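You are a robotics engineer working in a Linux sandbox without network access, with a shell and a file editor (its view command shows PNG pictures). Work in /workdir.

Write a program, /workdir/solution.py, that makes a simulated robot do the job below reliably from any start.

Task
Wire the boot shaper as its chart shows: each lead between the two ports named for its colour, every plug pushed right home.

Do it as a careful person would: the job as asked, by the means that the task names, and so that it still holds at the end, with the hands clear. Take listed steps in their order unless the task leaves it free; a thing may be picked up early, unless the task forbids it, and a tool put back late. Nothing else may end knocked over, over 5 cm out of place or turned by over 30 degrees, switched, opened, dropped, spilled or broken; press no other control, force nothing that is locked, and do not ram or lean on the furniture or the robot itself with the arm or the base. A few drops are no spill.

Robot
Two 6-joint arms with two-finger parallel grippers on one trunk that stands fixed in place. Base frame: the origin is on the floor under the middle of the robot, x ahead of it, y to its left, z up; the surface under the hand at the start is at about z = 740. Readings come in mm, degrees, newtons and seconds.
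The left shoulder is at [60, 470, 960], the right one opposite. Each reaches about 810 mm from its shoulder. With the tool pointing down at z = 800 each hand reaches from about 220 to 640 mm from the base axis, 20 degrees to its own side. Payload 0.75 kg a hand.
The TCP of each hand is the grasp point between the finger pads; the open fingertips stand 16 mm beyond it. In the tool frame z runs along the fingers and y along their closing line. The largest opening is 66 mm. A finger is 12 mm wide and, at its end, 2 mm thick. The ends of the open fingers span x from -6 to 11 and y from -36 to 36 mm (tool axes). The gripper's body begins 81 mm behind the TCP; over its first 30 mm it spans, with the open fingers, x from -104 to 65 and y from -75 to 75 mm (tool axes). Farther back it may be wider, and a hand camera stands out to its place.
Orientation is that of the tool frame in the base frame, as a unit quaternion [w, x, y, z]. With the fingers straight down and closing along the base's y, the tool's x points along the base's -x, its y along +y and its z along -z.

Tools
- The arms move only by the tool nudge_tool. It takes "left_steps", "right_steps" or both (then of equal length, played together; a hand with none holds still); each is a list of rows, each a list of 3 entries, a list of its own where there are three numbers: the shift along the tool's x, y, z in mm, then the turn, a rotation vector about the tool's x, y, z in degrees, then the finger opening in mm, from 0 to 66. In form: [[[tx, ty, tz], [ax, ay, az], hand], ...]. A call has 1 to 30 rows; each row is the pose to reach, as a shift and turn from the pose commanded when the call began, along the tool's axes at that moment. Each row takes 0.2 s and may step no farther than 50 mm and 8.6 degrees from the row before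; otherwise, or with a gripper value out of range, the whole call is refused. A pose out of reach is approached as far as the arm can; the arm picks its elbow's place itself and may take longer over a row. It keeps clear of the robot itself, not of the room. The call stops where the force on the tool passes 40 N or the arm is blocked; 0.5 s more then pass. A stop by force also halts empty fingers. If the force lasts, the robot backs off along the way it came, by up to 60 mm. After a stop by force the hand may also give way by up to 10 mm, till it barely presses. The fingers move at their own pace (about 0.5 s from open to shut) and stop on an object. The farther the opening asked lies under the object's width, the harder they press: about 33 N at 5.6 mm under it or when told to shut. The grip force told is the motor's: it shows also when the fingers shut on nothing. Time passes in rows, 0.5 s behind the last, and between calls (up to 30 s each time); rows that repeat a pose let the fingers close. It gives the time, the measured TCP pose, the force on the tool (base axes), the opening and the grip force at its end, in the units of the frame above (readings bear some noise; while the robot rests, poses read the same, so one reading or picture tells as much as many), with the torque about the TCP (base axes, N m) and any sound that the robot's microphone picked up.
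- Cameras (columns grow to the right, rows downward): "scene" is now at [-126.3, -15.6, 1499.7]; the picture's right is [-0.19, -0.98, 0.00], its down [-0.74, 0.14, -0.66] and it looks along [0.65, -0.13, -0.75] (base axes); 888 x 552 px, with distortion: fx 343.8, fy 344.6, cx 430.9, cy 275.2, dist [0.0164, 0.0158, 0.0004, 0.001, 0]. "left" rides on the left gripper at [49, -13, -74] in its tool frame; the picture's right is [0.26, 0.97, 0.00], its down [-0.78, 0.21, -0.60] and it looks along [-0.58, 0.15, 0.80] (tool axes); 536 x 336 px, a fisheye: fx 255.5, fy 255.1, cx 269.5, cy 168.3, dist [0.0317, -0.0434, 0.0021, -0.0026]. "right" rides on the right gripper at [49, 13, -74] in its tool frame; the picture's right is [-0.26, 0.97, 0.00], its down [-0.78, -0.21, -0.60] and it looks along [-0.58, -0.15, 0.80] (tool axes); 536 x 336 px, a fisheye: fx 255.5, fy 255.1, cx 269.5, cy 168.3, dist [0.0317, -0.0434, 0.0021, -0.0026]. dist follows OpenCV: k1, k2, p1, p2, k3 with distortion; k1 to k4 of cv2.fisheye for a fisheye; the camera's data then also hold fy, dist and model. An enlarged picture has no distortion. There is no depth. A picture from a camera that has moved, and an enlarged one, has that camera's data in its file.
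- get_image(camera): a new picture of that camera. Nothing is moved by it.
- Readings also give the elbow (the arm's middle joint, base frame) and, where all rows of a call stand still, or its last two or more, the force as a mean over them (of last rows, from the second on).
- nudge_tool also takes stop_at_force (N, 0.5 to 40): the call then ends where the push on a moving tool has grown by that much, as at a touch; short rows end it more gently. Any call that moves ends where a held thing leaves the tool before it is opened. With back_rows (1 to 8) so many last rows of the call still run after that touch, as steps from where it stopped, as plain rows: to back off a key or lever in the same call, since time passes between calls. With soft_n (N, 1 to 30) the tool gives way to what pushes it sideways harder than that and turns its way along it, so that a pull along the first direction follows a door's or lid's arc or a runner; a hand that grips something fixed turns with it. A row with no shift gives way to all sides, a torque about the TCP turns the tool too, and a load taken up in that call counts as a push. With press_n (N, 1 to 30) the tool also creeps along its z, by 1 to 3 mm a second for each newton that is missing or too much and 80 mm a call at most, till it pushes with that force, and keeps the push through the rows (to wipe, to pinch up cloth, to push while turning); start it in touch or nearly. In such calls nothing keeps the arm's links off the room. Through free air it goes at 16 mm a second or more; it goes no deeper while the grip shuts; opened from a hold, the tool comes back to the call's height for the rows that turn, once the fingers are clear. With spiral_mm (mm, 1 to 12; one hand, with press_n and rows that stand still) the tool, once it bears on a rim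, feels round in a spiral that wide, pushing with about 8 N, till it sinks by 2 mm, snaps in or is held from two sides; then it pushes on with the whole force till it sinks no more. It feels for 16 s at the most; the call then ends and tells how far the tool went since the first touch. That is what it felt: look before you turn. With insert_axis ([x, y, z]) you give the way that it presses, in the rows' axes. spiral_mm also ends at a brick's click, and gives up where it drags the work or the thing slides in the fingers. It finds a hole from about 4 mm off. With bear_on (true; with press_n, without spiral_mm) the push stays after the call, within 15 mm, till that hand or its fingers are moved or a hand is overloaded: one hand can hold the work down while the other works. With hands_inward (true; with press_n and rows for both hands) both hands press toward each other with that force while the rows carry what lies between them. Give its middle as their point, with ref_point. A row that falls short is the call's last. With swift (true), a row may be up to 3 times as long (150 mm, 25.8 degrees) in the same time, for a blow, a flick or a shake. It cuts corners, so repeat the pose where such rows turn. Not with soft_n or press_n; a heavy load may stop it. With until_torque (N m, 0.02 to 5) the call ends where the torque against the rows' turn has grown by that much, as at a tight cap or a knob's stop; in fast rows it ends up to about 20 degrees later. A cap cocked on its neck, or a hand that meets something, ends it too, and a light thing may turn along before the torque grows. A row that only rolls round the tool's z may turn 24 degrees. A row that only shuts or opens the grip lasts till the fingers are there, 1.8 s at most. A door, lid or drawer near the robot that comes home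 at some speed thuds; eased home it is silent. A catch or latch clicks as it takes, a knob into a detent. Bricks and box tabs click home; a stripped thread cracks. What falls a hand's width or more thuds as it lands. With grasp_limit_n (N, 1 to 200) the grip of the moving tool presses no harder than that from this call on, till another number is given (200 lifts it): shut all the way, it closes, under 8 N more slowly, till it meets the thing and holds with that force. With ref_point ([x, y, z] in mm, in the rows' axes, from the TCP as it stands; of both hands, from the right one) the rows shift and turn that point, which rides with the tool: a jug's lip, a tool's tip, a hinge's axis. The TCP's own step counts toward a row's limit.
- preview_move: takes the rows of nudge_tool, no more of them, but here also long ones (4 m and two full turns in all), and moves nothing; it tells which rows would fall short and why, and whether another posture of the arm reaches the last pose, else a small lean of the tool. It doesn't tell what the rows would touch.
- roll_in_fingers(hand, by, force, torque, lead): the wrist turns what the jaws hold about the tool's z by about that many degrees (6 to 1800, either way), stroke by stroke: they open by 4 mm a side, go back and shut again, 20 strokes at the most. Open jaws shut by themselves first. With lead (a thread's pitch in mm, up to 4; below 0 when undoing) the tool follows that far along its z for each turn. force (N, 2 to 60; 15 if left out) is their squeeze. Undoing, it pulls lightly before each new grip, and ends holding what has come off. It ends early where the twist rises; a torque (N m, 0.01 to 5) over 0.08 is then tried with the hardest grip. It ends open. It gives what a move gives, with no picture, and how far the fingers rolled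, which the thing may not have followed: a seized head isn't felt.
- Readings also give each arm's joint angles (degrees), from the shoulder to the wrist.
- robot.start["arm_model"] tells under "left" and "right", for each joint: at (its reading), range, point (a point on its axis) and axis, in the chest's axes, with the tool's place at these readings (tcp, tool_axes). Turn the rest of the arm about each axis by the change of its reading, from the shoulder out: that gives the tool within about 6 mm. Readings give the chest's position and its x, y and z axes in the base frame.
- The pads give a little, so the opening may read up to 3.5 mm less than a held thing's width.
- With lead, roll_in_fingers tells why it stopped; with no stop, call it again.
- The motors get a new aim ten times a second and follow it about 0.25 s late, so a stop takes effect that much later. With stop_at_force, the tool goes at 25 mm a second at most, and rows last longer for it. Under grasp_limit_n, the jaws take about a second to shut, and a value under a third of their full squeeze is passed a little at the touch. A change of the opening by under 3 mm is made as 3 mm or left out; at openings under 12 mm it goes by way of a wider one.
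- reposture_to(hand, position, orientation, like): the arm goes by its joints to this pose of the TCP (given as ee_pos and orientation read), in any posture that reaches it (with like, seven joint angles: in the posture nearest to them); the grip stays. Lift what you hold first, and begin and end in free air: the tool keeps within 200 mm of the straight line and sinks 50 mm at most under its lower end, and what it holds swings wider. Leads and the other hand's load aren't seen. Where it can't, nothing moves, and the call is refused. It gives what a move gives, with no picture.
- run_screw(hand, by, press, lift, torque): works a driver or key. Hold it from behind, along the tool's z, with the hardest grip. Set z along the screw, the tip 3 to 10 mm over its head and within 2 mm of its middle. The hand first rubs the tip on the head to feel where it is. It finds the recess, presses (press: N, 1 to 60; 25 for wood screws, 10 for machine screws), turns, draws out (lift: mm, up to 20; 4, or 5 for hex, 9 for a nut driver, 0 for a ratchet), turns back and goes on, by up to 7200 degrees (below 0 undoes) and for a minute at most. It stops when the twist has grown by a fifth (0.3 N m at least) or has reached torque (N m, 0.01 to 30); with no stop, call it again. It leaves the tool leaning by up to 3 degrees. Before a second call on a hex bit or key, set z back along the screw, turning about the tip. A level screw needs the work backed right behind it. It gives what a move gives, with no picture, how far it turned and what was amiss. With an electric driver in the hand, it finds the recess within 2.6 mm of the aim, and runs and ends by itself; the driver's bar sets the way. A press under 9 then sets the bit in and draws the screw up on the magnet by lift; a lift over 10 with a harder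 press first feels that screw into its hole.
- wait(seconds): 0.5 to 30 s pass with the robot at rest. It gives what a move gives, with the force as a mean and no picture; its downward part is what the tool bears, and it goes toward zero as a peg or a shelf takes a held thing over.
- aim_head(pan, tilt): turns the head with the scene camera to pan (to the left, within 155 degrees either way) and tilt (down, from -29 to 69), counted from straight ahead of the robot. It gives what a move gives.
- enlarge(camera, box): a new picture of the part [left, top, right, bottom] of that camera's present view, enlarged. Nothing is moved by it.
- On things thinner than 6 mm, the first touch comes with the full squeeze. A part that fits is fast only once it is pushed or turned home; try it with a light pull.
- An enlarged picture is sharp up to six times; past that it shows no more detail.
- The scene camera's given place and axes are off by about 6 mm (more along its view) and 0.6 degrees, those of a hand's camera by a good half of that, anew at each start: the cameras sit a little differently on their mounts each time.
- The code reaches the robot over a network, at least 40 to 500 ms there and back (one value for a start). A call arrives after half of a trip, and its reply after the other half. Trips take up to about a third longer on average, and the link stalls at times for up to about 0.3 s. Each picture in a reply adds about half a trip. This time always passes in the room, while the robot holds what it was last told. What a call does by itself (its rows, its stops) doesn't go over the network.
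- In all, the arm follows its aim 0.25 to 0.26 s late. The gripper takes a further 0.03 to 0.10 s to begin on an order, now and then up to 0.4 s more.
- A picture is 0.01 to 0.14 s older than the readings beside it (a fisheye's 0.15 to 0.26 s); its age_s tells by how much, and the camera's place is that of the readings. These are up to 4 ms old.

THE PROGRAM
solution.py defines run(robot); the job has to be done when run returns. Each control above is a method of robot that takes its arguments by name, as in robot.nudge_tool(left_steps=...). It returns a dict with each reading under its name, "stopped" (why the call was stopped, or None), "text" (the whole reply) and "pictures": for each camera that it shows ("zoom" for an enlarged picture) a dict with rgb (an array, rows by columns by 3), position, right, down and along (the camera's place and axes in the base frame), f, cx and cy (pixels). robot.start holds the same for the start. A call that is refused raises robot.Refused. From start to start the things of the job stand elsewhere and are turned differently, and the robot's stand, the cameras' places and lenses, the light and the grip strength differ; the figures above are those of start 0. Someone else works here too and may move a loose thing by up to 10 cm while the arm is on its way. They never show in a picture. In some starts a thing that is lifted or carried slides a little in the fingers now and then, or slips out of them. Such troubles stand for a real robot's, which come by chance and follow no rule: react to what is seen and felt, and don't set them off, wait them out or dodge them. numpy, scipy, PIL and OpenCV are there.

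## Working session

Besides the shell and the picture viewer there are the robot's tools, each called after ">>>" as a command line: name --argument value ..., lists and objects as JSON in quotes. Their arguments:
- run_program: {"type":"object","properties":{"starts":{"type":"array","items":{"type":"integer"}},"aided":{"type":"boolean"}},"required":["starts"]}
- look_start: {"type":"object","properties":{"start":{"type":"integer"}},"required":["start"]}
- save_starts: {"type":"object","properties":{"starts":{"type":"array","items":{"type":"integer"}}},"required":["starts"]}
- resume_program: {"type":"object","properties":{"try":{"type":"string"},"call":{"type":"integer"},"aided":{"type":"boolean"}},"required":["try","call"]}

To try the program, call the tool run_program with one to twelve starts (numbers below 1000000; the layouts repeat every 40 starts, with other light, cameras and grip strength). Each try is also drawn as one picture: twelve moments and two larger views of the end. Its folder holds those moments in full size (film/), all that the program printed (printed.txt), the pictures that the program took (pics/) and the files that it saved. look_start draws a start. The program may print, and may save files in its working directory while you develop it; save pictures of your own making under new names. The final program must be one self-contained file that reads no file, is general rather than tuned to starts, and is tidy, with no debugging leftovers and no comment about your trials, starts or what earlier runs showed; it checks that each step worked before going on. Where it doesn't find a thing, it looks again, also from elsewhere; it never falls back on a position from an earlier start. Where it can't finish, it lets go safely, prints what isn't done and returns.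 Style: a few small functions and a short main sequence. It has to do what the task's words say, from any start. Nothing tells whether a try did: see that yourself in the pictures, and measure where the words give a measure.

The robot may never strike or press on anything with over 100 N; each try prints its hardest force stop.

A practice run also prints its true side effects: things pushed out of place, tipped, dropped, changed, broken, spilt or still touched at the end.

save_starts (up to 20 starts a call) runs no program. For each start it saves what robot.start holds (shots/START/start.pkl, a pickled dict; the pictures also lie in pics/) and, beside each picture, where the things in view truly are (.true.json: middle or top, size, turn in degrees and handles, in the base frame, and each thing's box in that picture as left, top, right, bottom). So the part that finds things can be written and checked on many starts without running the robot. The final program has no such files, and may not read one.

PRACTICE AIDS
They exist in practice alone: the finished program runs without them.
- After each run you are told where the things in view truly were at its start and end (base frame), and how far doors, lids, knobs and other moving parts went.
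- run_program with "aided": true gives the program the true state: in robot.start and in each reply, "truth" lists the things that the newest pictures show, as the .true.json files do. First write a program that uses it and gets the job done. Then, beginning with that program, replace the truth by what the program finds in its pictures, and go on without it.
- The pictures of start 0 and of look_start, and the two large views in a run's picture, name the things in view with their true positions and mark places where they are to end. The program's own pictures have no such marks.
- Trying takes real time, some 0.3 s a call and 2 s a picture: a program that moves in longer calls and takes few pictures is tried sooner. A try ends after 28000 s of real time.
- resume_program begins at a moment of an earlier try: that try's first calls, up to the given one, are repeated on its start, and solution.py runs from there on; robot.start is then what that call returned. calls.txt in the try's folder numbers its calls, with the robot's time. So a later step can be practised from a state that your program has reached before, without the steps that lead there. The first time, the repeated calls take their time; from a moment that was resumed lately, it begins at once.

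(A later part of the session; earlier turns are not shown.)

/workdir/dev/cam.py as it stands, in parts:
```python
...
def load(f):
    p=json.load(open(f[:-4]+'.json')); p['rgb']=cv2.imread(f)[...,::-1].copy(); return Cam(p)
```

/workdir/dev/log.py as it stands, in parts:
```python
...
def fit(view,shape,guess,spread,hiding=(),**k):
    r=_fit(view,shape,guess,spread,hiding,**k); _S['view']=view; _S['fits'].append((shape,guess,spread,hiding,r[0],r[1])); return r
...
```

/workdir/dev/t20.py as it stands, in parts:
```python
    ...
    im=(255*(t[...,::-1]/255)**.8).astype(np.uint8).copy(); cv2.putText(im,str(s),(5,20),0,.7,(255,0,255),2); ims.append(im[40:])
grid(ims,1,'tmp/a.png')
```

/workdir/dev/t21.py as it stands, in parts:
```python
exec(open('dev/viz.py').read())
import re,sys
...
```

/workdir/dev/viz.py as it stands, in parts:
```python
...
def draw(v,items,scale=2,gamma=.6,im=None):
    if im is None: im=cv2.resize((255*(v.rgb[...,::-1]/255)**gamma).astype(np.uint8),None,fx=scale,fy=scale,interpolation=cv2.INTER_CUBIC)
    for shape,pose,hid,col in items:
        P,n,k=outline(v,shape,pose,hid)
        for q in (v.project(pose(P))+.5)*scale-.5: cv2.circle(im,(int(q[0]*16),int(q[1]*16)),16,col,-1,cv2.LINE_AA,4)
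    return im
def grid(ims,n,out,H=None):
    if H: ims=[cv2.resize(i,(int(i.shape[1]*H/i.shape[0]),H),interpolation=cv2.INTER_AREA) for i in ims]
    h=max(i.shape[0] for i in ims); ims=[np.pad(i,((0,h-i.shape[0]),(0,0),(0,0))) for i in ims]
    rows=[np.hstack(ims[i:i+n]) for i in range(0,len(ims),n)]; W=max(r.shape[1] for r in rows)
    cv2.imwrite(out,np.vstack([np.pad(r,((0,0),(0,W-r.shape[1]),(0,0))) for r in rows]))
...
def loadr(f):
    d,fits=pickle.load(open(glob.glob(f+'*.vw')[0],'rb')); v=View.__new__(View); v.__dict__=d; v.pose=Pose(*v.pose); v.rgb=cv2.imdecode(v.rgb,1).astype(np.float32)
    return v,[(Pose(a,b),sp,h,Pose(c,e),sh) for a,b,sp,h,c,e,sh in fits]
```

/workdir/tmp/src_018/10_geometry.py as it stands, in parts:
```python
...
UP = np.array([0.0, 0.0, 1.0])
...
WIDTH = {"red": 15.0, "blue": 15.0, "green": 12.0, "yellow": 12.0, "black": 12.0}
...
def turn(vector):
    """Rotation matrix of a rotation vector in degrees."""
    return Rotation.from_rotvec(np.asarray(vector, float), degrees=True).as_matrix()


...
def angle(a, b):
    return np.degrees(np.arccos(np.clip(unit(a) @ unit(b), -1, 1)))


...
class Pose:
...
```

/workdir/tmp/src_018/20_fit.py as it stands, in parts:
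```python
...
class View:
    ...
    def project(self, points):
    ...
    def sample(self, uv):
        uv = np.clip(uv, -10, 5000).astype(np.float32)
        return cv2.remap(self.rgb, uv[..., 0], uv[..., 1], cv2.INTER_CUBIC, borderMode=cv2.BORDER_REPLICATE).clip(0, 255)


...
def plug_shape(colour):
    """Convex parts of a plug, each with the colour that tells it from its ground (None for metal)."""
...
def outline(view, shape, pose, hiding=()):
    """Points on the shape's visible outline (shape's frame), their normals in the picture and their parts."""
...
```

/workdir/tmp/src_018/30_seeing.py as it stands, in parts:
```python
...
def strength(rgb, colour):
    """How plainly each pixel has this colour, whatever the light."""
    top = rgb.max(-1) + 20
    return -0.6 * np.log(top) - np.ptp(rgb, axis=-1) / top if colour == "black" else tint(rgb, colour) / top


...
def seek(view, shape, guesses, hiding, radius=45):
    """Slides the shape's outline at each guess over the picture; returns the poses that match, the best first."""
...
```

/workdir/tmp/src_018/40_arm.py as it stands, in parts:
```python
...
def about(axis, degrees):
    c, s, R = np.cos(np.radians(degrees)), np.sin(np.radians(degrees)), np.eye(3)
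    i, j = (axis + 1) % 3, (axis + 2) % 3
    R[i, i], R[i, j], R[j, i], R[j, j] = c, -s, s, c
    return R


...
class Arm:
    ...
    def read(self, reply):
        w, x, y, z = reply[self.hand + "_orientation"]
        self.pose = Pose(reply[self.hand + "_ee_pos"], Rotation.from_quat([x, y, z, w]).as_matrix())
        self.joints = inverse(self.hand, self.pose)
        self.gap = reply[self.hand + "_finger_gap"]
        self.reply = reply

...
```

>>> run_program --starts '[7,5,31,18]' --aided true

```text
start 7: the program ran to its end; ended at 24 s after 24 calls; force stops 0; side effects: none; picture: runs/021_start7/film.png
truly, at the start (base frame, mm): red lead middle [508.0, 384.0, 750.0]; red plug middle [562.0, 528.0, 747.0], turned -125.0 degrees; red plug middle [456.0, 252.0, 747.0], turned -117.0 degrees; green lead middle [402.0, -144.0, 744.0]; green plug middle [373.0, 1.0, 746.0], turned -166.0 degrees; green plug middle [339.0, -277.0, 746.0], turned 179.0 degrees; black lead middle [436.0, 282.0, 743.0]; black plug middle [330.0, 386.0, 746.0], turned 12.0 degrees; black plug middle [451.0, 134.0, 746.0], turned -142.0 degrees; yellow lead middle [382.0, -217.0, 743.0]; yellow plug middle [304.0, -92.0, 746.0], turned 171.0 degrees; yellow plug middle [369.0, -364.0, 746.0], turned -164.0 degrees; blue lead middle [522.0, -74.0, 743.0]; blue plug middle [511.0, 86.0, 747.0], turned -93.0 degrees; blue plug middle [525.0, -210.0, 747.0], turned -106.0 degrees
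truly, at the end (base frame, mm): red lead middle [508.0, 384.0, 750.0]; red plug middle [562.0, 528.0, 747.0], turned -125.0 degrees; red plug middle [456.0, 252.0, 747.0], turned -117.0 degrees; green lead middle [402.0, -144.0, 744.0]; green plug middle [373.0, 1.0, 746.0], turned -166.0 degrees; green plug middle [339.0, -277.0, 746.0], turned 179.0 degrees; black lead middle [436.0, 282.0, 743.0]; black plug middle [330.0, 386.0, 746.0], turned 12.0 degrees; black plug middle [451.0, 134.0, 746.0], turned -142.0 degrees; yellow lead middle [382.0, -217.0, 743.0]; yellow plug middle [304.0, -92.0, 746.0], turned 171.0 degrees; yellow plug middle [369.0, -364.0, 746.0], turned -164.0 degrees; blue lead middle [522.0, -74.0, 743.0]; blue plug middle [511.0, 86.0, 747.0], turned -93.0 degrees; blue plug middle [525.0, -210.0, 747.0], turned -106.0 degrees; spares box lid flap middle [472.0, -577.0, 741.0], turned to 0.0 degrees (shut 90.0, open 0.0)
truly, parts that move: spares box lid flap turns from 90 (shut) to 0 (open) degrees: 0 at the start, 0 to 0 on the way, 0 at the end

start 5: the program ran to its end; ended at 20 s after 24 calls; force stops 0; side effects: none; picture: runs/021_start5/film.png
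truly, at the start (base frame, mm): red lead middle [425.0, 297.0, 744.0]; red plug middle [458.0, 447.0, 747.0], turned -154.0 degrees; red plug middle [481.0, 152.0, 747.0], turned -9.0 degrees; green lead middle [359.0, -86.0, 743.0]; green plug middle [283.0, 40.0, 746.0], turned -1.0 degrees; green plug middle [345.0, -233.0, 746.0], turned -159.0 degrees; black lead middle [351.0, 402.0, 743.0]; black plug middle [298.0, 541.0, 746.0], turned -14.0 degrees; black plug middle [303.0, 261.0, 746.0], turned -164.0 degrees; yellow lead middle [295.0, -87.0, 743.0]; yellow plug middle [228.0, 44.0, 746.0], turned -6.0 degrees; yellow plug middle [270.0, -233.0, 746.0], turned -162.0 degrees; blue lead middle [455.0, -132.0, 745.0]; blue plug middle [431.0, 19.0, 747.0], turned 162.0 degrees; blue plug middle [451.0, -277.0, 747.0], turned -79.0 degrees
truly, at the end (base frame, mm): red lead middle [425.0, 297.0, 744.0]; red plug middle [458.0, 447.0, 747.0], turned -154.0 degrees; red plug middle [481.0, 152.0, 747.0], turned -9.0 degrees; green lead middle [359.0, -86.0, 743.0]; green plug middle [283.0, 40.0, 746.0], turned -1.0 degrees; green plug middle [345.0, -233.0, 746.0], turned -159.0 degrees; black lead middle [351.0, 402.0, 743.0]; black plug middle [298.0, 541.0, 746.0], turned -14.0 degrees; black plug middle [303.0, 261.0, 746.0], turned -164.0 degrees; yellow lead middle [295.0, -87.0, 743.0]; yellow plug middle [228.0, 44.0, 746.0], turned -6.0 degrees; yellow plug middle [270.0, -233.0, 746.0], turned -162.0 degrees; blue lead middle [455.0, -132.0, 745.0]; blue plug middle [431.0, 19.0, 747.0], turned 162.0 degrees; blue plug middle [451.0, -277.0, 747.0], turned -79.0 degrees; spares box lid flap middle [422.0, -577.0, 741.0], turned to 0.0 degrees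 (shut 90.0, open 0.0)
truly, parts that move: spares box lid flap turns from 90 (shut) to 0 (open) degrees: 0 at the start, 0 to 0 on the way, 0 at the end

start 31: the program ran to its end; ended at 19 s after 24 calls; force stops 0; side effects: none; picture: runs/021_start31/film.png
truly, at the start (base frame, mm): red lead middle [470.0, 303.0, 743.0]; red plug middle [408.0, 439.0, 747.0], turned -68.0 degrees; red plug middle [440.0, 144.0, 747.0], turned -93.0 degrees; green lead middle [426.0, -226.0, 743.0]; green plug middle [402.0, -80.0, 746.0], turned -20.0 degrees; green plug middle [358.0, -357.0, 746.0], turned 176.0 degrees; black lead middle [336.0, 296.0, 743.0]; black plug middle [245.0, 414.0, 746.0], turned 2.0 degrees; black plug middle [331.0, 147.0, 746.0], turned -147.0 degrees; yellow lead middle [307.0, -283.0, 743.0]; yellow plug middle [268.0, -140.0, 746.0], turned -18.0 degrees; yellow plug middle [253.0, -420.0, 746.0], turned -174.0 degrees; blue lead middle [476.0, -320.0, 783.0]; blue plug middle [480.0, -173.0, 747.0], turned 28.0 degrees; blue plug middle [512.0, -467.0, 747.0], turned 161.0 degrees
truly, at the end (base frame, mm): red lead middle [470.0, 303.0, 743.0]; red plug middle [408.0, 439.0, 747.0], turned -68.0 degrees; red plug middle [440.0, 144.0, 747.0], turned -93.0 degrees; green lead middle [426.0, -226.0, 743.0]; green plug middle [402.0, -80.0, 746.0], turned -20.0 degrees; green plug middle [358.0, -357.0, 746.0], turned 176.0 degrees; black lead middle [336.0, 296.0, 743.0]; black plug middle [245.0, 414.0, 746.0], turned 2.0 degrees; black plug middle [331.0, 147.0, 746.0], turned -147.0 degrees; yellow lead middle [307.0, -283.0, 743.0]; yellow plug middle [268.0, -140.0, 746.0], turned -18.0 degrees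; yellow plug middle [253.0, -420.0, 746.0], turned -174.0 degrees; blue lead middle [476.0, -320.0, 783.0]; blue plug middle [480.0, -173.0, 747.0], turned 28.0 degrees; blue plug middle [512.0, -467.0, 747.0], turned 161.0 degrees; pressure stud middle [267.0, 631.0, 758.0], turned -90.0 degrees

start 18: the program ran to its end; ended at 22 s after 24 calls; force stops 0; side effects: none; picture: runs/021_start18/film.png
truly, at the start (base frame, mm): red lead middle [476.0, 376.0, 756.0]; red plug middle [472.0, 542.0, 747.0], turned 147.0 degrees; red plug middle [469.0, 246.0, 747.0], turned 158.0 degrees; green lead middle [340.0, -225.0, 743.0]; green plug middle [304.0, -81.0, 746.0], turned 57.0 degrees; green plug middle [282.0, -360.0, 746.0], turned -178.0 degrees; black lead middle [413.0, 392.0, 743.0]; black plug middle [402.0, 540.0, 746.0], turned -31.0 degrees; black plug middle [327.0, 270.0, 746.0], turned 180.0 degrees; yellow lead middle [297.0, -153.0, 746.0]; yellow plug middle [258.0, -9.0, 746.0], turned 91.0 degrees; yellow plug middle [247.0, -289.0, 746.0], turned -103.0 degrees; blue lead middle [460.0, -244.0, 749.0]; blue plug middle [400.0, -117.0, 747.0], turned 40.0 degrees; blue plug middle [478.0, -403.0, 747.0], turned 132.0 degrees
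truly, at the end (base frame, mm): red lead middle [476.0, 376.0, 756.0]; red plug middle [472.0, 542.0, 747.0], turned 147.0 degrees; red plug middle [469.0, 246.0, 747.0], turned 158.0 degrees; green lead middle [340.0, -225.0, 743.0]; green plug middle [304.0, -81.0, 746.0], turned 57.0 degrees; green plug middle [282.0, -360.0, 746.0], turned -178.0 degrees; black lead middle [413.0, 392.0, 743.0]; black plug middle [402.0, 540.0, 746.0], turned -31.0 degrees; black plug middle [327.0, 270.0, 746.0], turned 180.0 degrees; yellow lead middle [297.0, -153.0, 746.0]; yellow plug middle [258.0, -9.0, 746.0], turned 91.0 degrees; yellow plug middle [247.0, -289.0, 746.0], turned -103.0 degrees; blue lead middle [460.0, -244.0, 749.0]; blue plug middle [400.0, -117.0, 747.0], turned 40.0 degrees; blue plug middle [478.0, -403.0, 747.0], turned 132.0 degrees; spares box lid flap middle [422.0, -627.0, 741.0], turned to 0.0 degrees (shut 90.0, open 0.0)
truly, parts that move: spares box lid flap turns from 90 (shut) to 0 (open) degrees: 0 at the start, 0 to 0 on the way, 0 at the end
```

```bash
cd /workdir; cat > dev/t23.py <<'E'
exec(open('dev/viz.py').read())
import sys,time
ims=[]
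for d in sorted(glob.glob('runs/02[01]_start*')):
    out,rig,truth=pickle.load(open(d+'/cands.pkl','rb'))
    for colour,score,p,R,name in out:
        v,_=loadr(f'{d}/{name}'); guess=Pose(p,R); shape=plug_shape(colour); t0=time.time(); res=[]
        for flip in (0,180):
            guesses=[guess@Pose(R=about(2,flip+yaw)) for yaw in range(-18,19,6)]
            fits=[fit(v,shape,s,(2,2,1,2,3,4)) for s in seek(v,shape,guesses,(),20)[:2]]
            res.append(max(fits,key=lambda f:f[1]@(2,1,1)))
        pose,sh=max(res,key=lambda f:f[1]@(2,1,1))
        dist=min(np.linalg.norm(np.array(x['centre'])[:2]-pose.p[:2]) for x in truth if x['name']==colour+' plug')
        if colour=='black' or dist>20 or sh@(2,1,1)<3 or res[1][1]@(2,1,1)>res[0][1]@(2,1,1)-.4:
            print(d[-7:],name,colour,'%.2f'%score,p[:2].astype(int),'true' if dist<20 else 'FALSE',[(np.round(s*100).astype(int).tolist(),round(float(s@(2,1,1)),1)) for _,s in res])
            im=draw(v,[(shape,pose,(),(255,0,255))],1); u,w=v.project(p).astype(int); im=im[max(w-80,0):w+80,max(u-100,0):u+100].copy(); cv2.putText(im,d[-2:]+name,(3,14),0,.5,(0,255,255),1); ims.append(im)
grid(ims,6,'tmp/a.png')
E
python dev/t23.py
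```

```text
_start0 v004 red 0.34 [452 103] FALSE [([9, 77, 100], 1.9), ([31, 51, 64], 1.8)]
_start0 v005 green 0.58 [ 373 -331] true [([95, 76, 100], 3.7), ([100, 96, 37], 3.3)]
_start0 v006 green 0.56 [462 -69] true [([100, 58, 100], 3.6), ([100, 94, 57], 3.5)]
_start0 v007 black 0.59 [257 264] true [([97, 86, 81], 3.6), ([45, 94, 83], 2.7)]
_start0 v008 black 0.58 [285 -99] FALSE [([37, 86, 85], 2.4), ([50, 27, 77], 2.0)]
_start0 v009 black 0.48 [267 -94] FALSE [([81, 28, 57], 2.5), ([42, 78, 84], 2.5)]
_start0 v010 black 0.42 [248  -2] true [([51, 83, 77], 2.6), ([98, 80, 89], 3.6)]
_start0 v011 black 0.34 [ 201 -563] FALSE [([38, 72, 53], 2.0), ([36, 67, 65], 2.1)]
_start0 v014 yellow 0.31 [ 309 -479] FALSE [([41, 64, 50], 2.0), ([42, 30, 63], 1.8)]
_start0 v017 blue 0.17 [ 472 -329] FALSE [([32, 57, 49], 1.7), ([38, 53, 51], 1.8)]
start18 v002 red 0.99 [494 551] FALSE [([100, 89, 87], 3.8), ([100, 84, 53], 3.4)]
start18 v003 red 0.93 [484 270] FALSE [([100, 97, 100], 4.0), ([66, 70, 63], 2.7)]
start18 v004 red 0.35 [493 506] FALSE [([13, 76, 39], 1.4), ([18, 33, 72], 1.4)]
start18 v005 green 0.57 [ 293 -341] FALSE [([100, 92, 87], 3.8), ([93, 87, 46], 3.2)]
start18 v006 green 0.44 [319 -69] true [([81, 91, 27], 2.8), ([92, 52, 49], 2.9)]
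start18 v007 black 0.71 [424 560] FALSE [([100, 82, 90], 3.7), ([94, 74, 66], 3.3)]
start18 v008 black 0.61 [341 284] FALSE [([100, 100, 100], 4.0), ([63, 84, 60], 2.7)]
start18 v009 black 0.39 [280 100] FALSE [([69, 0, 54], 1.9), ([64, 52, 3], 1.8)]
start18 v010 black 0.37 [222 494] FALSE [([23, 0, 66], 1.1), ([31, 1, 37], 1.0)]
start18 v011 black 0.32 [500 301] FALSE [([23, 42, 76], 1.6), ([52, 80, 55], 2.4)]
start18 v012 yellow 0.84 [ 258 -271] FALSE [([100, 86, 46], 3.3), ([97, 91, 46], 3.3)]
start18 v013 yellow 0.84 [272   1] true [([100, 67, 100], 3.7), ([100, 84, 59], 3.4)]
start18 v014 yellow 0.28 [310 -86] FALSE [([10, 89, 53], 1.6), ([43, 63, 46], 2.0)]
start18 v015 blue 0.58 [ 483 -377] FALSE [([100, 87, 81], 3.7), ([91, 54, 41], 2.8)]
start18 v017 blue 0.17 [ 490 -240] FALSE [([0, 67, 79], 1.5), ([36, 61, 78], 2.1)]
start31 v004 red 0.41 [426 399] FALSE [([3, 48, 77], 1.3), ([24, 43, 76], 1.7)]
start31 v005 green 0.65 [ 366 -357] true [([100, 96, 88], 3.8), ([98, 80, 74], 3.5)]
start31 v007 black 0.68 [337 148] true [([77, 50, 94], 3.0), ([51, 78, 75], 2.6)]
start31 v008 black 0.52 [256 399] true [([35, 70, 90], 2.3), ([61, 43, 86], 2.5)]
start31 v009 black 0.51 [267 381] FALSE [([35, 65, 74], 2.1), ([50, 56, 76], 2.3)]
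start31 v010 black 0.39 [ 214 -592] FALSE [([23, 41, 0], 0.9), ([22, 0, 42], 0.9)]
start31 v011 black 0.37 [ 214 -524] FALSE [([21, 38, 43], 1.2), ([22, 35, 44], 1.2)]
start31 v013 yellow 1.09 [ 260 -421] true [([100, 61, 83], 3.4), ([98, 87, 56], 3.4)]
start31 v014 yellow 0.34 [ 263 -384] FALSE [([2, 80, 71], 1.6), ([15, 54, 68], 1.5)]
start31 v017 blue 0.23 [ 515 -421] FALSE [([38, 43, 38], 1.6), ([41, 58, 12], 1.5)]
_start5 v004 red 0.37 [479 202] FALSE [([34, 45, 100], 2.1), ([40, 46, 71], 2.0)]
_start5 v005 green 0.59 [ 348 -229] true [([100, 57, 87], 3.4), ([98, 88, 47], 3.3)]
_start5 v007 black 0.59 [304 262] true [([57, 75, 95], 2.8), ([99, 77, 80], 3.6)]
_start5 v008 black 0.50 [302 533] true [([100, 73, 89], 3.6), ([75, 84, 76], 3.1)]
_start5 v009 black 0.41 [308 496] FALSE [([37, 76, 65], 2.1), ([45, 80, 67], 2.4)]
_start5 v010 black 0.36 [290  64] FALSE [([50, 61, 44], 2.1), ([51, 61, 18], 1.8)]
_start5 v011 black 0.34 [271  66] FALSE [([45, 66, 46], 2.0), ([51, 49, 74], 2.3)]
_start5 v012 yellow 0.86 [ 274 -229] true [([100, 54, 83], 3.4), ([96, 80, 54], 3.3)]
_start5 v013 yellow 0.86 [233  43] true [([100, 85, 100], 3.9), ([100, 81, 67], 3.5)]
_start5 v014 yellow 0.17 [342 -83] FALSE [([38, 74, 47], 2.0), ([38, 62, 36], 1.7)]
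_start5 v017 blue 0.20 [439 -27] FALSE [([22, 49, 83], 1.8), ([1, 61, 64], 1.3)]
_start7 v002 red 1.14 [580 545] FALSE [([100, 78, 78], 3.6), ([100, 60, 53], 3.1)]
_start7 v003 red 1.08 [478 276] FALSE [([100, 94, 100], 3.9), ([100, 74, 8], 2.8)]
_start7 v004 red 0.51 [487 315] FALSE [([36, 51, 40], 1.6), ([23, 62, 22], 1.3)]
_start7 v005 green 0.63 [389   5] true [([90, 70, 100], 3.5), ([98, 88, 45], 3.3)]
_start7 v007 black 0.62 [472 145] FALSE [([72, 56, 88], 2.9), ([36, 79, 80], 2.3)]
_start7 v008 black 0.46 [344 399] true [([62, 58, 98], 2.8), ([54, 81, 84], 2.7)]
_start7 v009 black 0.36 [482 246] FALSE [([70, 65, 69], 2.7), ([65, 81, 74], 2.9)]
_start7 v010 black 0.35 [358 369] true [([47, 84, 65], 2.4), ([46, 47, 55], 1.9)]
_start7 v011 black 0.32 [498 302] FALSE [([36, 93, 58], 2.2), ([41, 89, 77], 2.5)]
_start7 v014 yellow 0.50 [ 379 -327] FALSE [([28, 73, 60], 1.9), ([7, 70, 62], 1.5)]
_start7 v015 blue 0.48 [ 548 -200] FALSE [([100, 98, 100], 4.0), ([55, 73, 46], 2.3)]
_start7 v016 blue 0.45 [533  85] FALSE [([100, 91, 100], 3.9), ([60, 76, 55], 2.5)]
_start7 v017 blue 0.21 [ 540 -162] FALSE [([38, 72, 44], 1.9), ([26, 63, 47], 1.6)]
```

View /workdir/tmp/a.png

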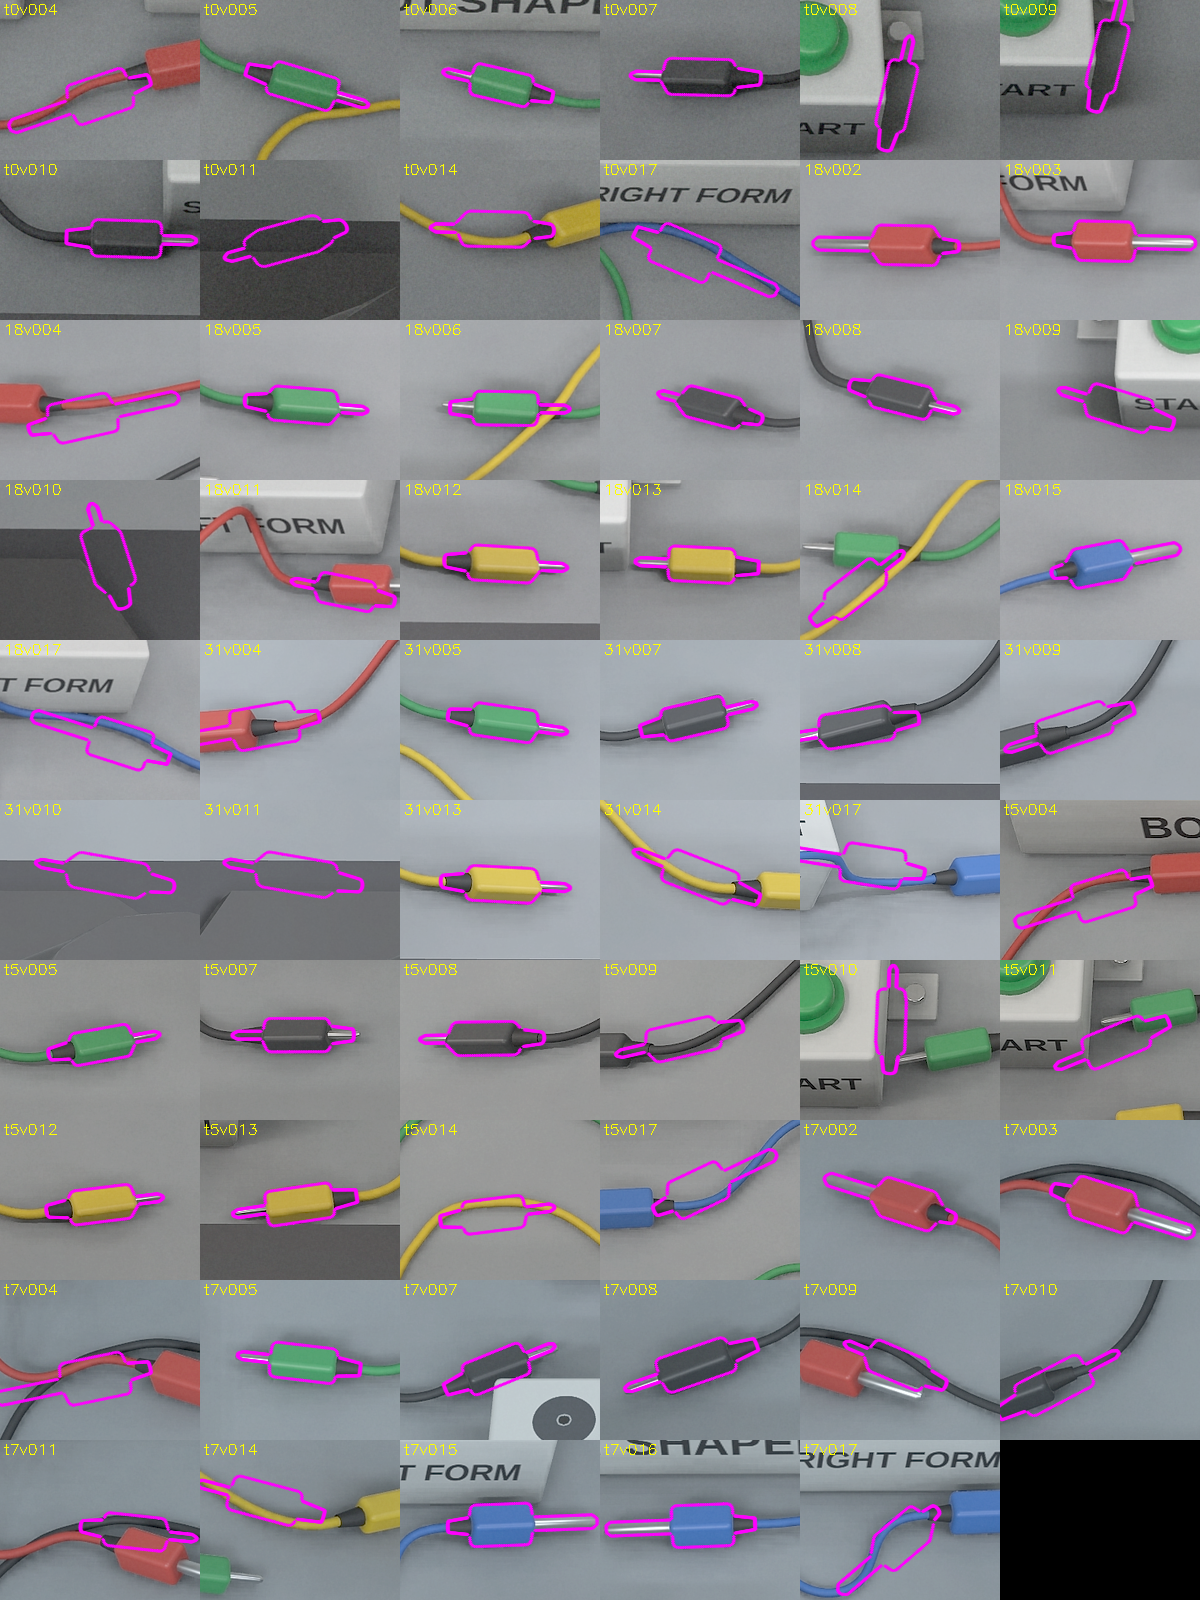

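```bash
cd /workdir; cat > dev/t24.py <<'E'
exec(open('dev/viz.py').read())
import sys,time
def top_view(view, low, high, z):
    x, y = np.meshgrid(np.arange(low[0], high[0]), np.arange(low[1], high[1]), indexing="ij")
    return ndimage.gaussian_filter(view.sample(view.project(np.dstack([x, y, np.full(x.shape, z)]))), (.7, .7, 0))
def spot(view, colour, low, high, z):
    rgb = top_view(view, low, high, z)
    paint, dark = strength(rgb, colour), strength(rgb, "black")
    paint = np.maximum(paint - np.median(paint), 0)
    core = cv2.erode(paint, cv2.getStructuringElement(cv2.MORPH_ELLIPSE, (8, 8)))
    core = ndimage.gaussian_filter(core - ndimage.grey_opening(core, 27), 2.5)
    peaks = np.argwhere((core == ndimage.maximum_filter(core, 15)) & (core > 0.06))
    shifts = np.array(list(product(range(-6, 7, 2), repeat=2)))
    turns = np.array([turn(UP * a)[:2, :2].T for a in range(0, 360, 6)])
    flank, spots = WIDTH[colour] / 2 + 7, []
    def probe(image, xs, ys):
        at = (peak + shifts)[:, None, None] + np.array(list(product(xs, ys)), float) @ turns
        return ndimage.map_coordinates(image, np.moveaxis(at, -1, 0), order=1, mode="nearest")
    for peak in peaks:
        body = np.sort(probe(paint, (-11, -4, 4, 11), (-4.5, 0, 4.5)))[...,1:6].mean(-1)
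        sides = [np.median(probe(paint, (-12, 0, 12), (s * flank,)), -1) for s in (-1, 1)]
        ground = (sides[0] + sides[1] + probe(paint, (20,), (-6, 6)).mean(-1)) / 3
        relief = probe(dark, (-18, -21), (0,)).mean(-1) - probe(dark, (18, 21), (-1, 1)).mean(-1)
        tail=probe(paint, (-30,), (-4, -2, 0, 2, 4)).max(-1)
        cable = tail - probe(paint, (32,), (-4, -2, 0, 2, 4)).max(-1)
        thin = np.minimum(probe(dark, (-18, -21), (0,)).min(-1) - probe(dark, (-22,), (-8, 8)).mean(-1),.6)
        score = (body - ground) * (1 + np.clip(relief, -0.5, 0.5) + cable+thin)
        i, j = np.unravel_index(score.argmax(), score.shape)
        spots.append((score[i, j], Pose([*(peak + shifts[i] + low), z], turn(UP * 6 * j)),np.array([(body-ground)[i,j],relief[i,j],cable[i,j],thin[i,j],score[:,(j+30)%60].max()])))
    return sorted(spots,key=lambda s:-s[0])
ims=[]
for d in sorted(glob.glob('runs/02[01]_start*')):
    out,rig,truth=pickle.load(open(d+'/cands.pkl','rb'))
    for colour,score,p,R,name in out:
        v,_=loadr(f'{d}/{name}'); lo=(p[:2]-60).astype(int)
        r=[s for s in spot(v,colour,lo,lo+120,p[2]) if np.linalg.norm(s[1].p-p)<12]
        if r and (colour=='black' or r[0][0]<1 or angle(r[0][1].R[:,0],R[:,0])>20): print(d[-2:],name,colour,'%.2f -> %.2f'%(score,r[0][0]),r[0][2],int(angle(r[0][1].R[:,0],R[:,0])))
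E
python dev/t24.py
```

```text
t0 v005 green 0.58 -> 0.87 [0.39 0.48 0.37 0.4  0.35] 11
t0 v006 green 0.56 -> 0.90 [0.39 0.56 0.38 0.4  0.16] 11
t0 v007 black 0.59 -> 0.81 [0.31 0.5  0.51 0.6  0.14] 0
t0 v008 black 0.58 -> 0.47 [0.25 0.27 0.43 0.22 0.09] 0
t0 v009 black 0.48 -> 0.55 [0.26 0.38 0.27 0.47 0.07] 17
t0 v011 black 0.34 -> 0.09 [0.07 0.01 0.05 0.2  0.08] 30
t0 v015 blue 0.59 -> 0.93 [0.38 0.46 0.38 0.6  0.32] 5
t0 v016 blue 0.59 -> 0.89 [0.37 0.52 0.4  0.48 0.24] 0
18 v005 green 0.57 -> 0.92 [0.37 0.71 0.39 0.6  0.2 ] 11
18 v006 green 0.44 -> 0.74 [0.34 0.42 0.35 0.38 0.5 ] 0
18 v007 black 0.71 -> 0.93 [0.39 0.42 0.64 0.34 0.32] 0
18 v008 black 0.61 -> 0.90 [0.38 0.45 0.48 0.47 0.41] 17
18 v009 black 0.39 -> 0.45 [0.28 0.21 0.25 0.14 0.19] 0
18 v011 black 0.32 -> 0.28 [0.14 1.08 0.25 0.3  0.09] 5
18 v015 blue 0.58 -> 0.90 [0.37 0.55 0.38 0.51 0.53] 5
18 v016 blue 0.55 -> 0.88 [0.37 0.47 0.37 0.52 0.22] 11
31 v005 green 0.65 -> 0.99 [0.41 0.59 0.42 0.51 0.25] 0
31 v006 green 0.61 -> 0.97 [0.39 0.62 0.41 0.55 0.28] 11
31 v007 black 0.68 -> 0.89 [0.35 0.44 0.56 0.53 0.44] 5
31 v008 black 0.52 -> 0.73 [0.33 0.33 0.53 0.34 0.63] 5
31 v015 blue 0.56 -> 0.91 [0.37 0.49 0.38 0.58 0.23] 5
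31 v016 blue 0.50 -> 0.88 [0.36 0.7  0.37 0.6  0.2 ] 11
t5 v005 green 0.59 -> 0.86 [0.37 0.51 0.35 0.48 0.31] 5
t5 v006 green 0.57 -> 0.85 [0.36 0.52 0.37 0.48 0.24] 0
t5 v007 black 0.59 -> 0.69 [0.31 0.58 0.45 0.32 0.37] 5
t5 v008 black 0.50 -> 0.65 [ 0.33 -0.04  0.58  0.43  0.46] 0
t5 v009 black 0.41 -> 0.49 [0.18 0.58 0.7  0.49 0.01] 11
t5 v010 black 0.36 -> 0.37 [0.26 0.17 0.11 0.11 0.2 ] 18
t5 v011 black 0.34 -> 0.37 [0.21 0.76 0.15 0.13 0.06] 0
t5 v015 blue 0.61 -> 0.91 [0.39 0.58 0.39 0.45 0.23] 0
t5 v016 blue 0.59 -> 0.92 [0.38 0.54 0.4  0.5  0.18] 11
t7 v005 green 0.63 -> 0.94 [0.41 0.48 0.42 0.39 0.17] 0
t7 v006 green 0.60 -> 0.93 [0.4  0.63 0.4  0.41 0.21] 0
t7 v007 black 0.62 -> 0.81 [0.36 0.5  0.46 0.27 0.22] 5
t7 v008 black 0.46 -> 0.63 [0.29 0.41 0.42 0.33 0.11] 0
t7 v009 black 0.36 -> 0.42 [0.2  0.23 0.24 0.6  0.2 ] 5
t7 v011 black 0.32 -> 0.60 [0.24 0.37 0.56 0.6  0.14] 0
t7 v015 blue 0.48 -> 0.73 [0.36 0.45 0.36 0.25 0.2 ] 5
t7 v016 blue 0.45 -> 0.73 [0.34 0.52 0.36 0.31 0.24] 23
```

```bash
cd /workdir; cat > dev/t25.py <<'E'
exec(open('dev/viz.py').read())
import sys,time
def likeness(view,colour,pose,hiding=()):
    shape=plug_shape(colour)
    points,normals,parts=outline(view,shape,pose,hiding)
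    step=1.3*view.f[0]/np.linalg.norm(pose.p-view.pose.p)
    rgb=view.sample(view.project(pose(points))[:,None]+step*np.array([-1,1])[:,None]*normals[:,None])
    sh=[np.tanh(np.maximum(-np.diff(strength(rgb[parts==k],shape[k][1])),0)/0.12).mean() for k in (0,2)]
    ends=strength(view.sample(view.project(pose([[(s*x,0,1) for x in (19,21,23)] for s in (-1,1)]))),'black').mean(1)
    return np.r_[sh,np.tanh((ends[0]-ends[1])/.3)]
ims=[]
for d in sorted(glob.glob('runs/02[01]_start*')):
    out,rig,truth=pickle.load(open(d+'/cands.pkl','rb'))
    for colour,score,p,R,name in out:
        if colour!='black' and (d[-2:]+name) not in ('18v006','18v012','t0v006','t7v004','31v013'): continue
        v,_=loadr(f'{d}/{name}'); guess=Pose(p,R); shape=plug_shape(colour); t0=time.time(); res=[]
        for flip in (0,180):
            guesses=[guess@Pose(R=about(2,flip+yaw)) for yaw in range(-18,19,6)]
            starts=seek(v,shape,guesses,(),20)[:3]
            fits=starts+[fit(v,shape,s,(1,1,1,1,1,3))[0] for s in starts]
            L=[likeness(v,colour,f) for f in fits]; k=np.argmax([l@(2,1,1) for l in L]); res.append((fits[k],L[k],k))
        pose,sh,k=max(res,key=lambda f:f[1]@(2,1,1))
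        print(d[-2:],name,colour,'%.2f'%score,[(np.round(s*100).astype(int).tolist(),round(float(s@(2,1,1)),1),int(k)) for _,s,k in res])
        im=draw(v,[(shape,pose,(),(255,0,255))],1); u,w=v.project(p).astype(int); im=im[max(w-60,0):w+60,max(u-100,0):u+100].copy(); cv2.putText(im,d[-2:]+name+' %.1f'%(sh@(2,1,1)),(3,14),0,.5,(0,255,255),1); ims.append(im)
grid(ims,6,'tmp/a.png')
E
python dev/t25.py
```

```text
t0 v006 green 0.56 [([100, 94, 99], 3.9, 0), ([64, 51, -4], 1.7, 1)]
t0 v007 black 0.59 [([95, 71, 99], 3.6, 3), ([49, 86, 96], 2.8, 1)]
t0 v008 black 0.58 [([63, 56, 77], 2.6, 2), ([62, 78, 88], 2.9, 1)]
t0 v009 black 0.48 [([60, 76, 87], 2.8, 0), ([58, 75, 82], 2.7, 4)]
t0 v010 black 0.42 [([62, 76, 95], 2.9, 2), ([87, 85, 69], 3.3, 5)]
t0 v011 black 0.34 [([26, 42, 93], 1.9, 2), ([34, 61, 29], 1.6, 1)]
18 v006 green 0.44 [([66, 69, 25], 2.3, 2), ([100, 37, 99], 3.3, 3)]
18 v007 black 0.71 [([97, 81, 87], 3.6, 4), ([69, 39, 62], 2.4, 2)]
18 v008 black 0.61 [([96, 90, 99], 3.8, 0), ([68, 81, 86], 3.0, 4)]
18 v009 black 0.39 [([66, 52, 68], 2.5, 5), ([57, 43, 13], 1.7, 0)]
18 v010 black 0.37 [([29, 43, 94], 2.0, 1), ([30, 45, -1], 1.0, 1)]
18 v011 black 0.32 [([49, 58, 99], 2.6, 4), ([42, 54, 99], 2.4, 1)]
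18 v012 yellow 0.84 [([99, 73, 96], 3.7, 0), ([98, 51, -97], 1.5, 4)]
31 v007 black 0.68 [([97, 88, 98], 3.8, 0), ([47, 83, 90], 2.7, 0)]
31 v008 black 0.52 [([48, 90, 95], 2.8, 1), ([91, 88, 98], 3.7, 0)]
31 v009 black 0.51 [([45, 82, 86], 2.6, 2), ([36, 85, 60], 2.2, 2)]
31 v010 black 0.39 [([32, 7, 0], 0.7, 0), ([30, 44, 3], 1.1, 3)]
31 v011 black 0.37 [([20, 14, 93], 1.5, 1), ([29, 45, -8], 0.9, 4)]
31 v013 yellow 1.09 [([100, 65, 98], 3.6, 5), ([97, 66, -97], 1.6, 5)]
t5 v007 black 0.59 [([97, 87, 97], 3.8, 0), ([61, 71, 84], 2.8, 2)]
t5 v008 black 0.50 [([98, 75, 99], 3.7, 4), ([51, 77, 93], 2.7, 2)]
t5 v009 black 0.41 [([42, 74, 66], 2.2, 5), ([35, 79, 67], 2.2, 2)]
t5 v010 black 0.36 [([58, 64, 71], 2.5, 0), ([61, 40, 47], 2.1, 0)]
t5 v011 black 0.34 [([55, 55, 95], 2.6, 3), ([41, 86, 68], 2.4, 3)]
t7 v004 red 0.51 [([34, 50, 100], 2.2, 5), ([26, 59, 92], 2.0, 5)]
t7 v007 black 0.62 [([87, 86, 79], 3.4, 4), ([78, 80, 65], 3.0, 1)]
t7 v008 black 0.46 [([96, 88, 83], 3.6, 3), ([71, 47, 80], 2.7, 2)]
t7 v009 black 0.36 [([84, 81, 91], 3.4, 2), ([73, 76, 97], 3.2, 2)]
t7 v010 black 0.35 [([40, 78, 88], 2.5, 2), ([51, 62, 52], 2.2, 3)]
t7 v011 black 0.32 [([65, 85, 100], 3.2, 0), ([62, 90, 55], 2.7, 0)]
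```

View /workdir/tmp/a.png

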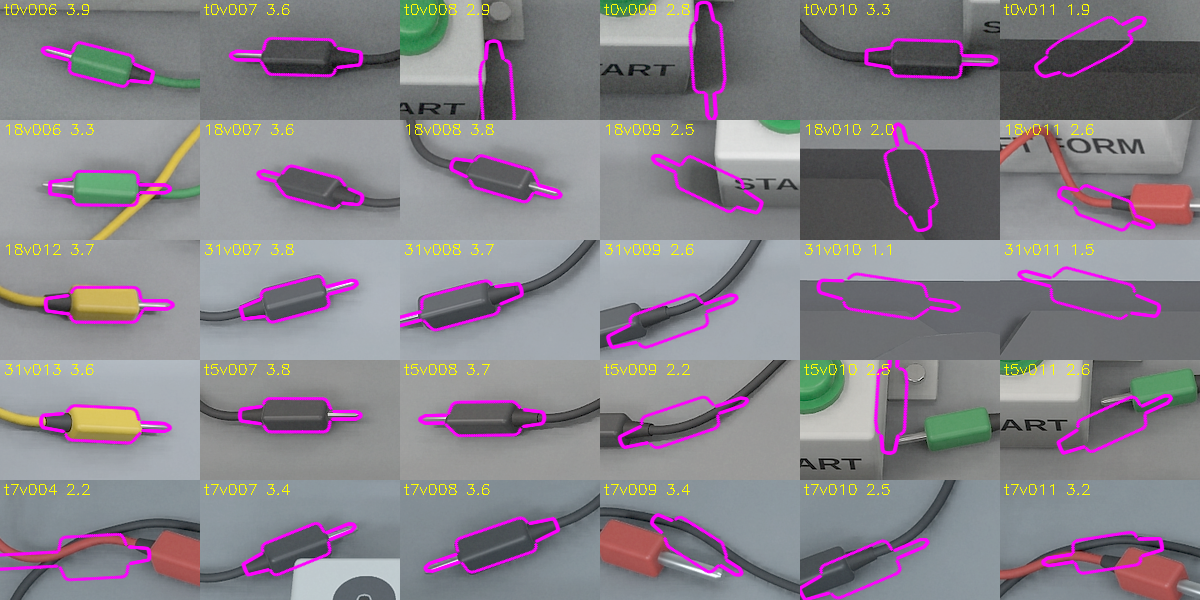

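```bash
cd /workdir; cat >> src/30_seeing.py <<'E'


def likeness(view, colour, pose, hiding=()):
    """How well the body and the strain relief stand out from their ground, and how plainly the cable leaves at the back."""
    points, normals, parts = outline(view, plug_shape(colour), pose, hiding)
    step = 1.2 * view.f[0] / np.linalg.norm(pose.p - view.pose.p)
    if (parts == 0).sum() < 20:
        return np.zeros(3)
    rgb = view.sample(view.project(pose(points))[:, None] + step * np.array([[-1], [1]]) * normals[:, None])
    body, relief = (np.tanh(np.maximum(-np.diff(strength(rgb, name))[parts == k], 0) / 0.12).sum() / max((parts == k).sum(), 1)
                    for k, name in ((0, colour), (2, "black")))
    probes = np.array([(19, 0, 1), (21, 0, 1), (23, 0, 1), *((32, y, 0) for y in range(-4, 5, 2))])
    ends = view.sample(view.project(pose([probes * (-1, 1, 1), probes])))
    back, front = strength(ends[:, :3], "black").mean(1) + strength(ends[:, 3:], colour).max(1)
    return np.array([body, relief, np.tanh((back - front) / 0.5)])
E
cat > dev/t26.py <<'E'
exec(open('dev/viz.py').read())
ims=[];allL=[]
for f in sorted(glob.glob('runs/018*/v*_sight.vw')):
    col=f.split('_')[-2]; v,fits=loadr(f[:-3]); g,sp,h,r,sh=max(fits,key=lambda f:f[4]@(2,1,1))
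    L=likeness(v,col,r,h); allL.append(L)
    if col=='black' or L[0]<.85 or L@(2,1,1)<3.2:
        print(f[14:-9],int(r.p[2]),np.round(sh*100).astype(int),np.round(L*100).astype(int))
        if col=='black' and len(ims)<24:
            im=draw(v,[(plug_shape(col),r,h,(255,0,255))],1,.8); u,w=v.project(r.p).astype(int); im=np.pad(im,((200,200),(200,200),(0,0)))[w+80:w+320,u+125:u+275].copy(); cv2.putText(im,f[14:-15]+' %d'%r.p[2],(3,14),0,.5,(0,255,255),1); ims.append(im)
print(len(allL)); grid(ims,8,'tmp/a.png')
E
python dev/t26.py
```

```text
0/v103_black 749 [86 97 88] [83 88 99]
0/v104_black 749 [86 84 89] [69 85 83]
0/v107_black 748 [97 70 90] [95 85 96]
0/v108_black 748 [83 77 82] [75 83 99]
0/v111_black 747 [92 61 56] [68 57 96]
0/v112_black 742 [62 73 93] [72 88 99]
0/v115_black 734 [84 97 51] [ 75  65 -80]
0/v116_black 730 [80 76 52] [ 78  70 -30]
0/v118_black 746 [98 99 97] [95 87 95]
0/v119_black 747 [87 61 93] [77 81 97]
0/v122_black 740 [100  78  94] [57 88 99]
0/v123_black 743 [91 56 94] [75 87 99]
12/v057_green 741 [99 42 75] [100  42  -6]
12/v058_green 748 [63 40 72] [92 54 69]
12/v100_black 758 [88 73 87] [91 91 97]
12/v101_black 760 [84 61 82] [94 79 98]
12/v103_black 763 [85 53 90] [87 89 97]
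12/v104_black 760 [86 55 81] [94 82 99]
12/v106_black 767 [88 75 84] [ 88  89 100]
12/v107_black 763 [83 54 84] [90 88 99]
12/v109_black 748 [52 90 86] [ 55  85 100]
12/v110_black 759 [72 92 72] [83 90 98]
12/v112_black 744 [33 68 57] [51 77 16]
12/v114_black 755 [54 86 85] [58 80 99]
12/v115_black 764 [90 57 82] [91 86 99]
22/v092_yellow 747 [100  44  58] [100  33   2]
22/v103_black 750 [63 96 89] [90 86 98]
22/v104_black 749 [ 58 100  91] [68 84 99]
22/v114_black 745 [100  64  98] [79 89 94]
22/v115_black 747 [96 74 88] [ 80  86 100]
22/v118_black 745 [ 98  78 100] [98 91 98]
22/v119_black 745 [95 56 97] [92 90 99]
22/v122_black 743 [ 96  61 100] [95 94 98]
22/v123_black 744 [ 94  59 100] [82 93 98]
22/v126_black 745 [100  70  95] [79 88 99]
22/v127_black 742 [84 88 88] [ 70  86 100]
22/v130_black 745 [100 100  95] [66 88 97]
22/v131_black 747 [96 61 89] [81 86 99]
7/v135_black 739 [63 88 91] [62 76 94]
7/v136_black 747 [96 79 93] [69 91 97]
7/v146_black 742 [53 92 62] [ 65  71 -56]
7/v148_black 749 [67 68 47] [ 68  65 -48]
7/v149_black 735 [53 76 59] [ 75  68 -66]
7/v151_black 742 [63 75 65] [ 78  68 -28]
7/v153_black 736 [53 61 71] [ 56  60 -72]
7/v154_black 719 [48 49 26] [ 24  47 -22]
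7/v156_black 738 [54 79 72] [68 65 98]
7/v157_black 725 [73 32 58] [75 75 98]
159
```

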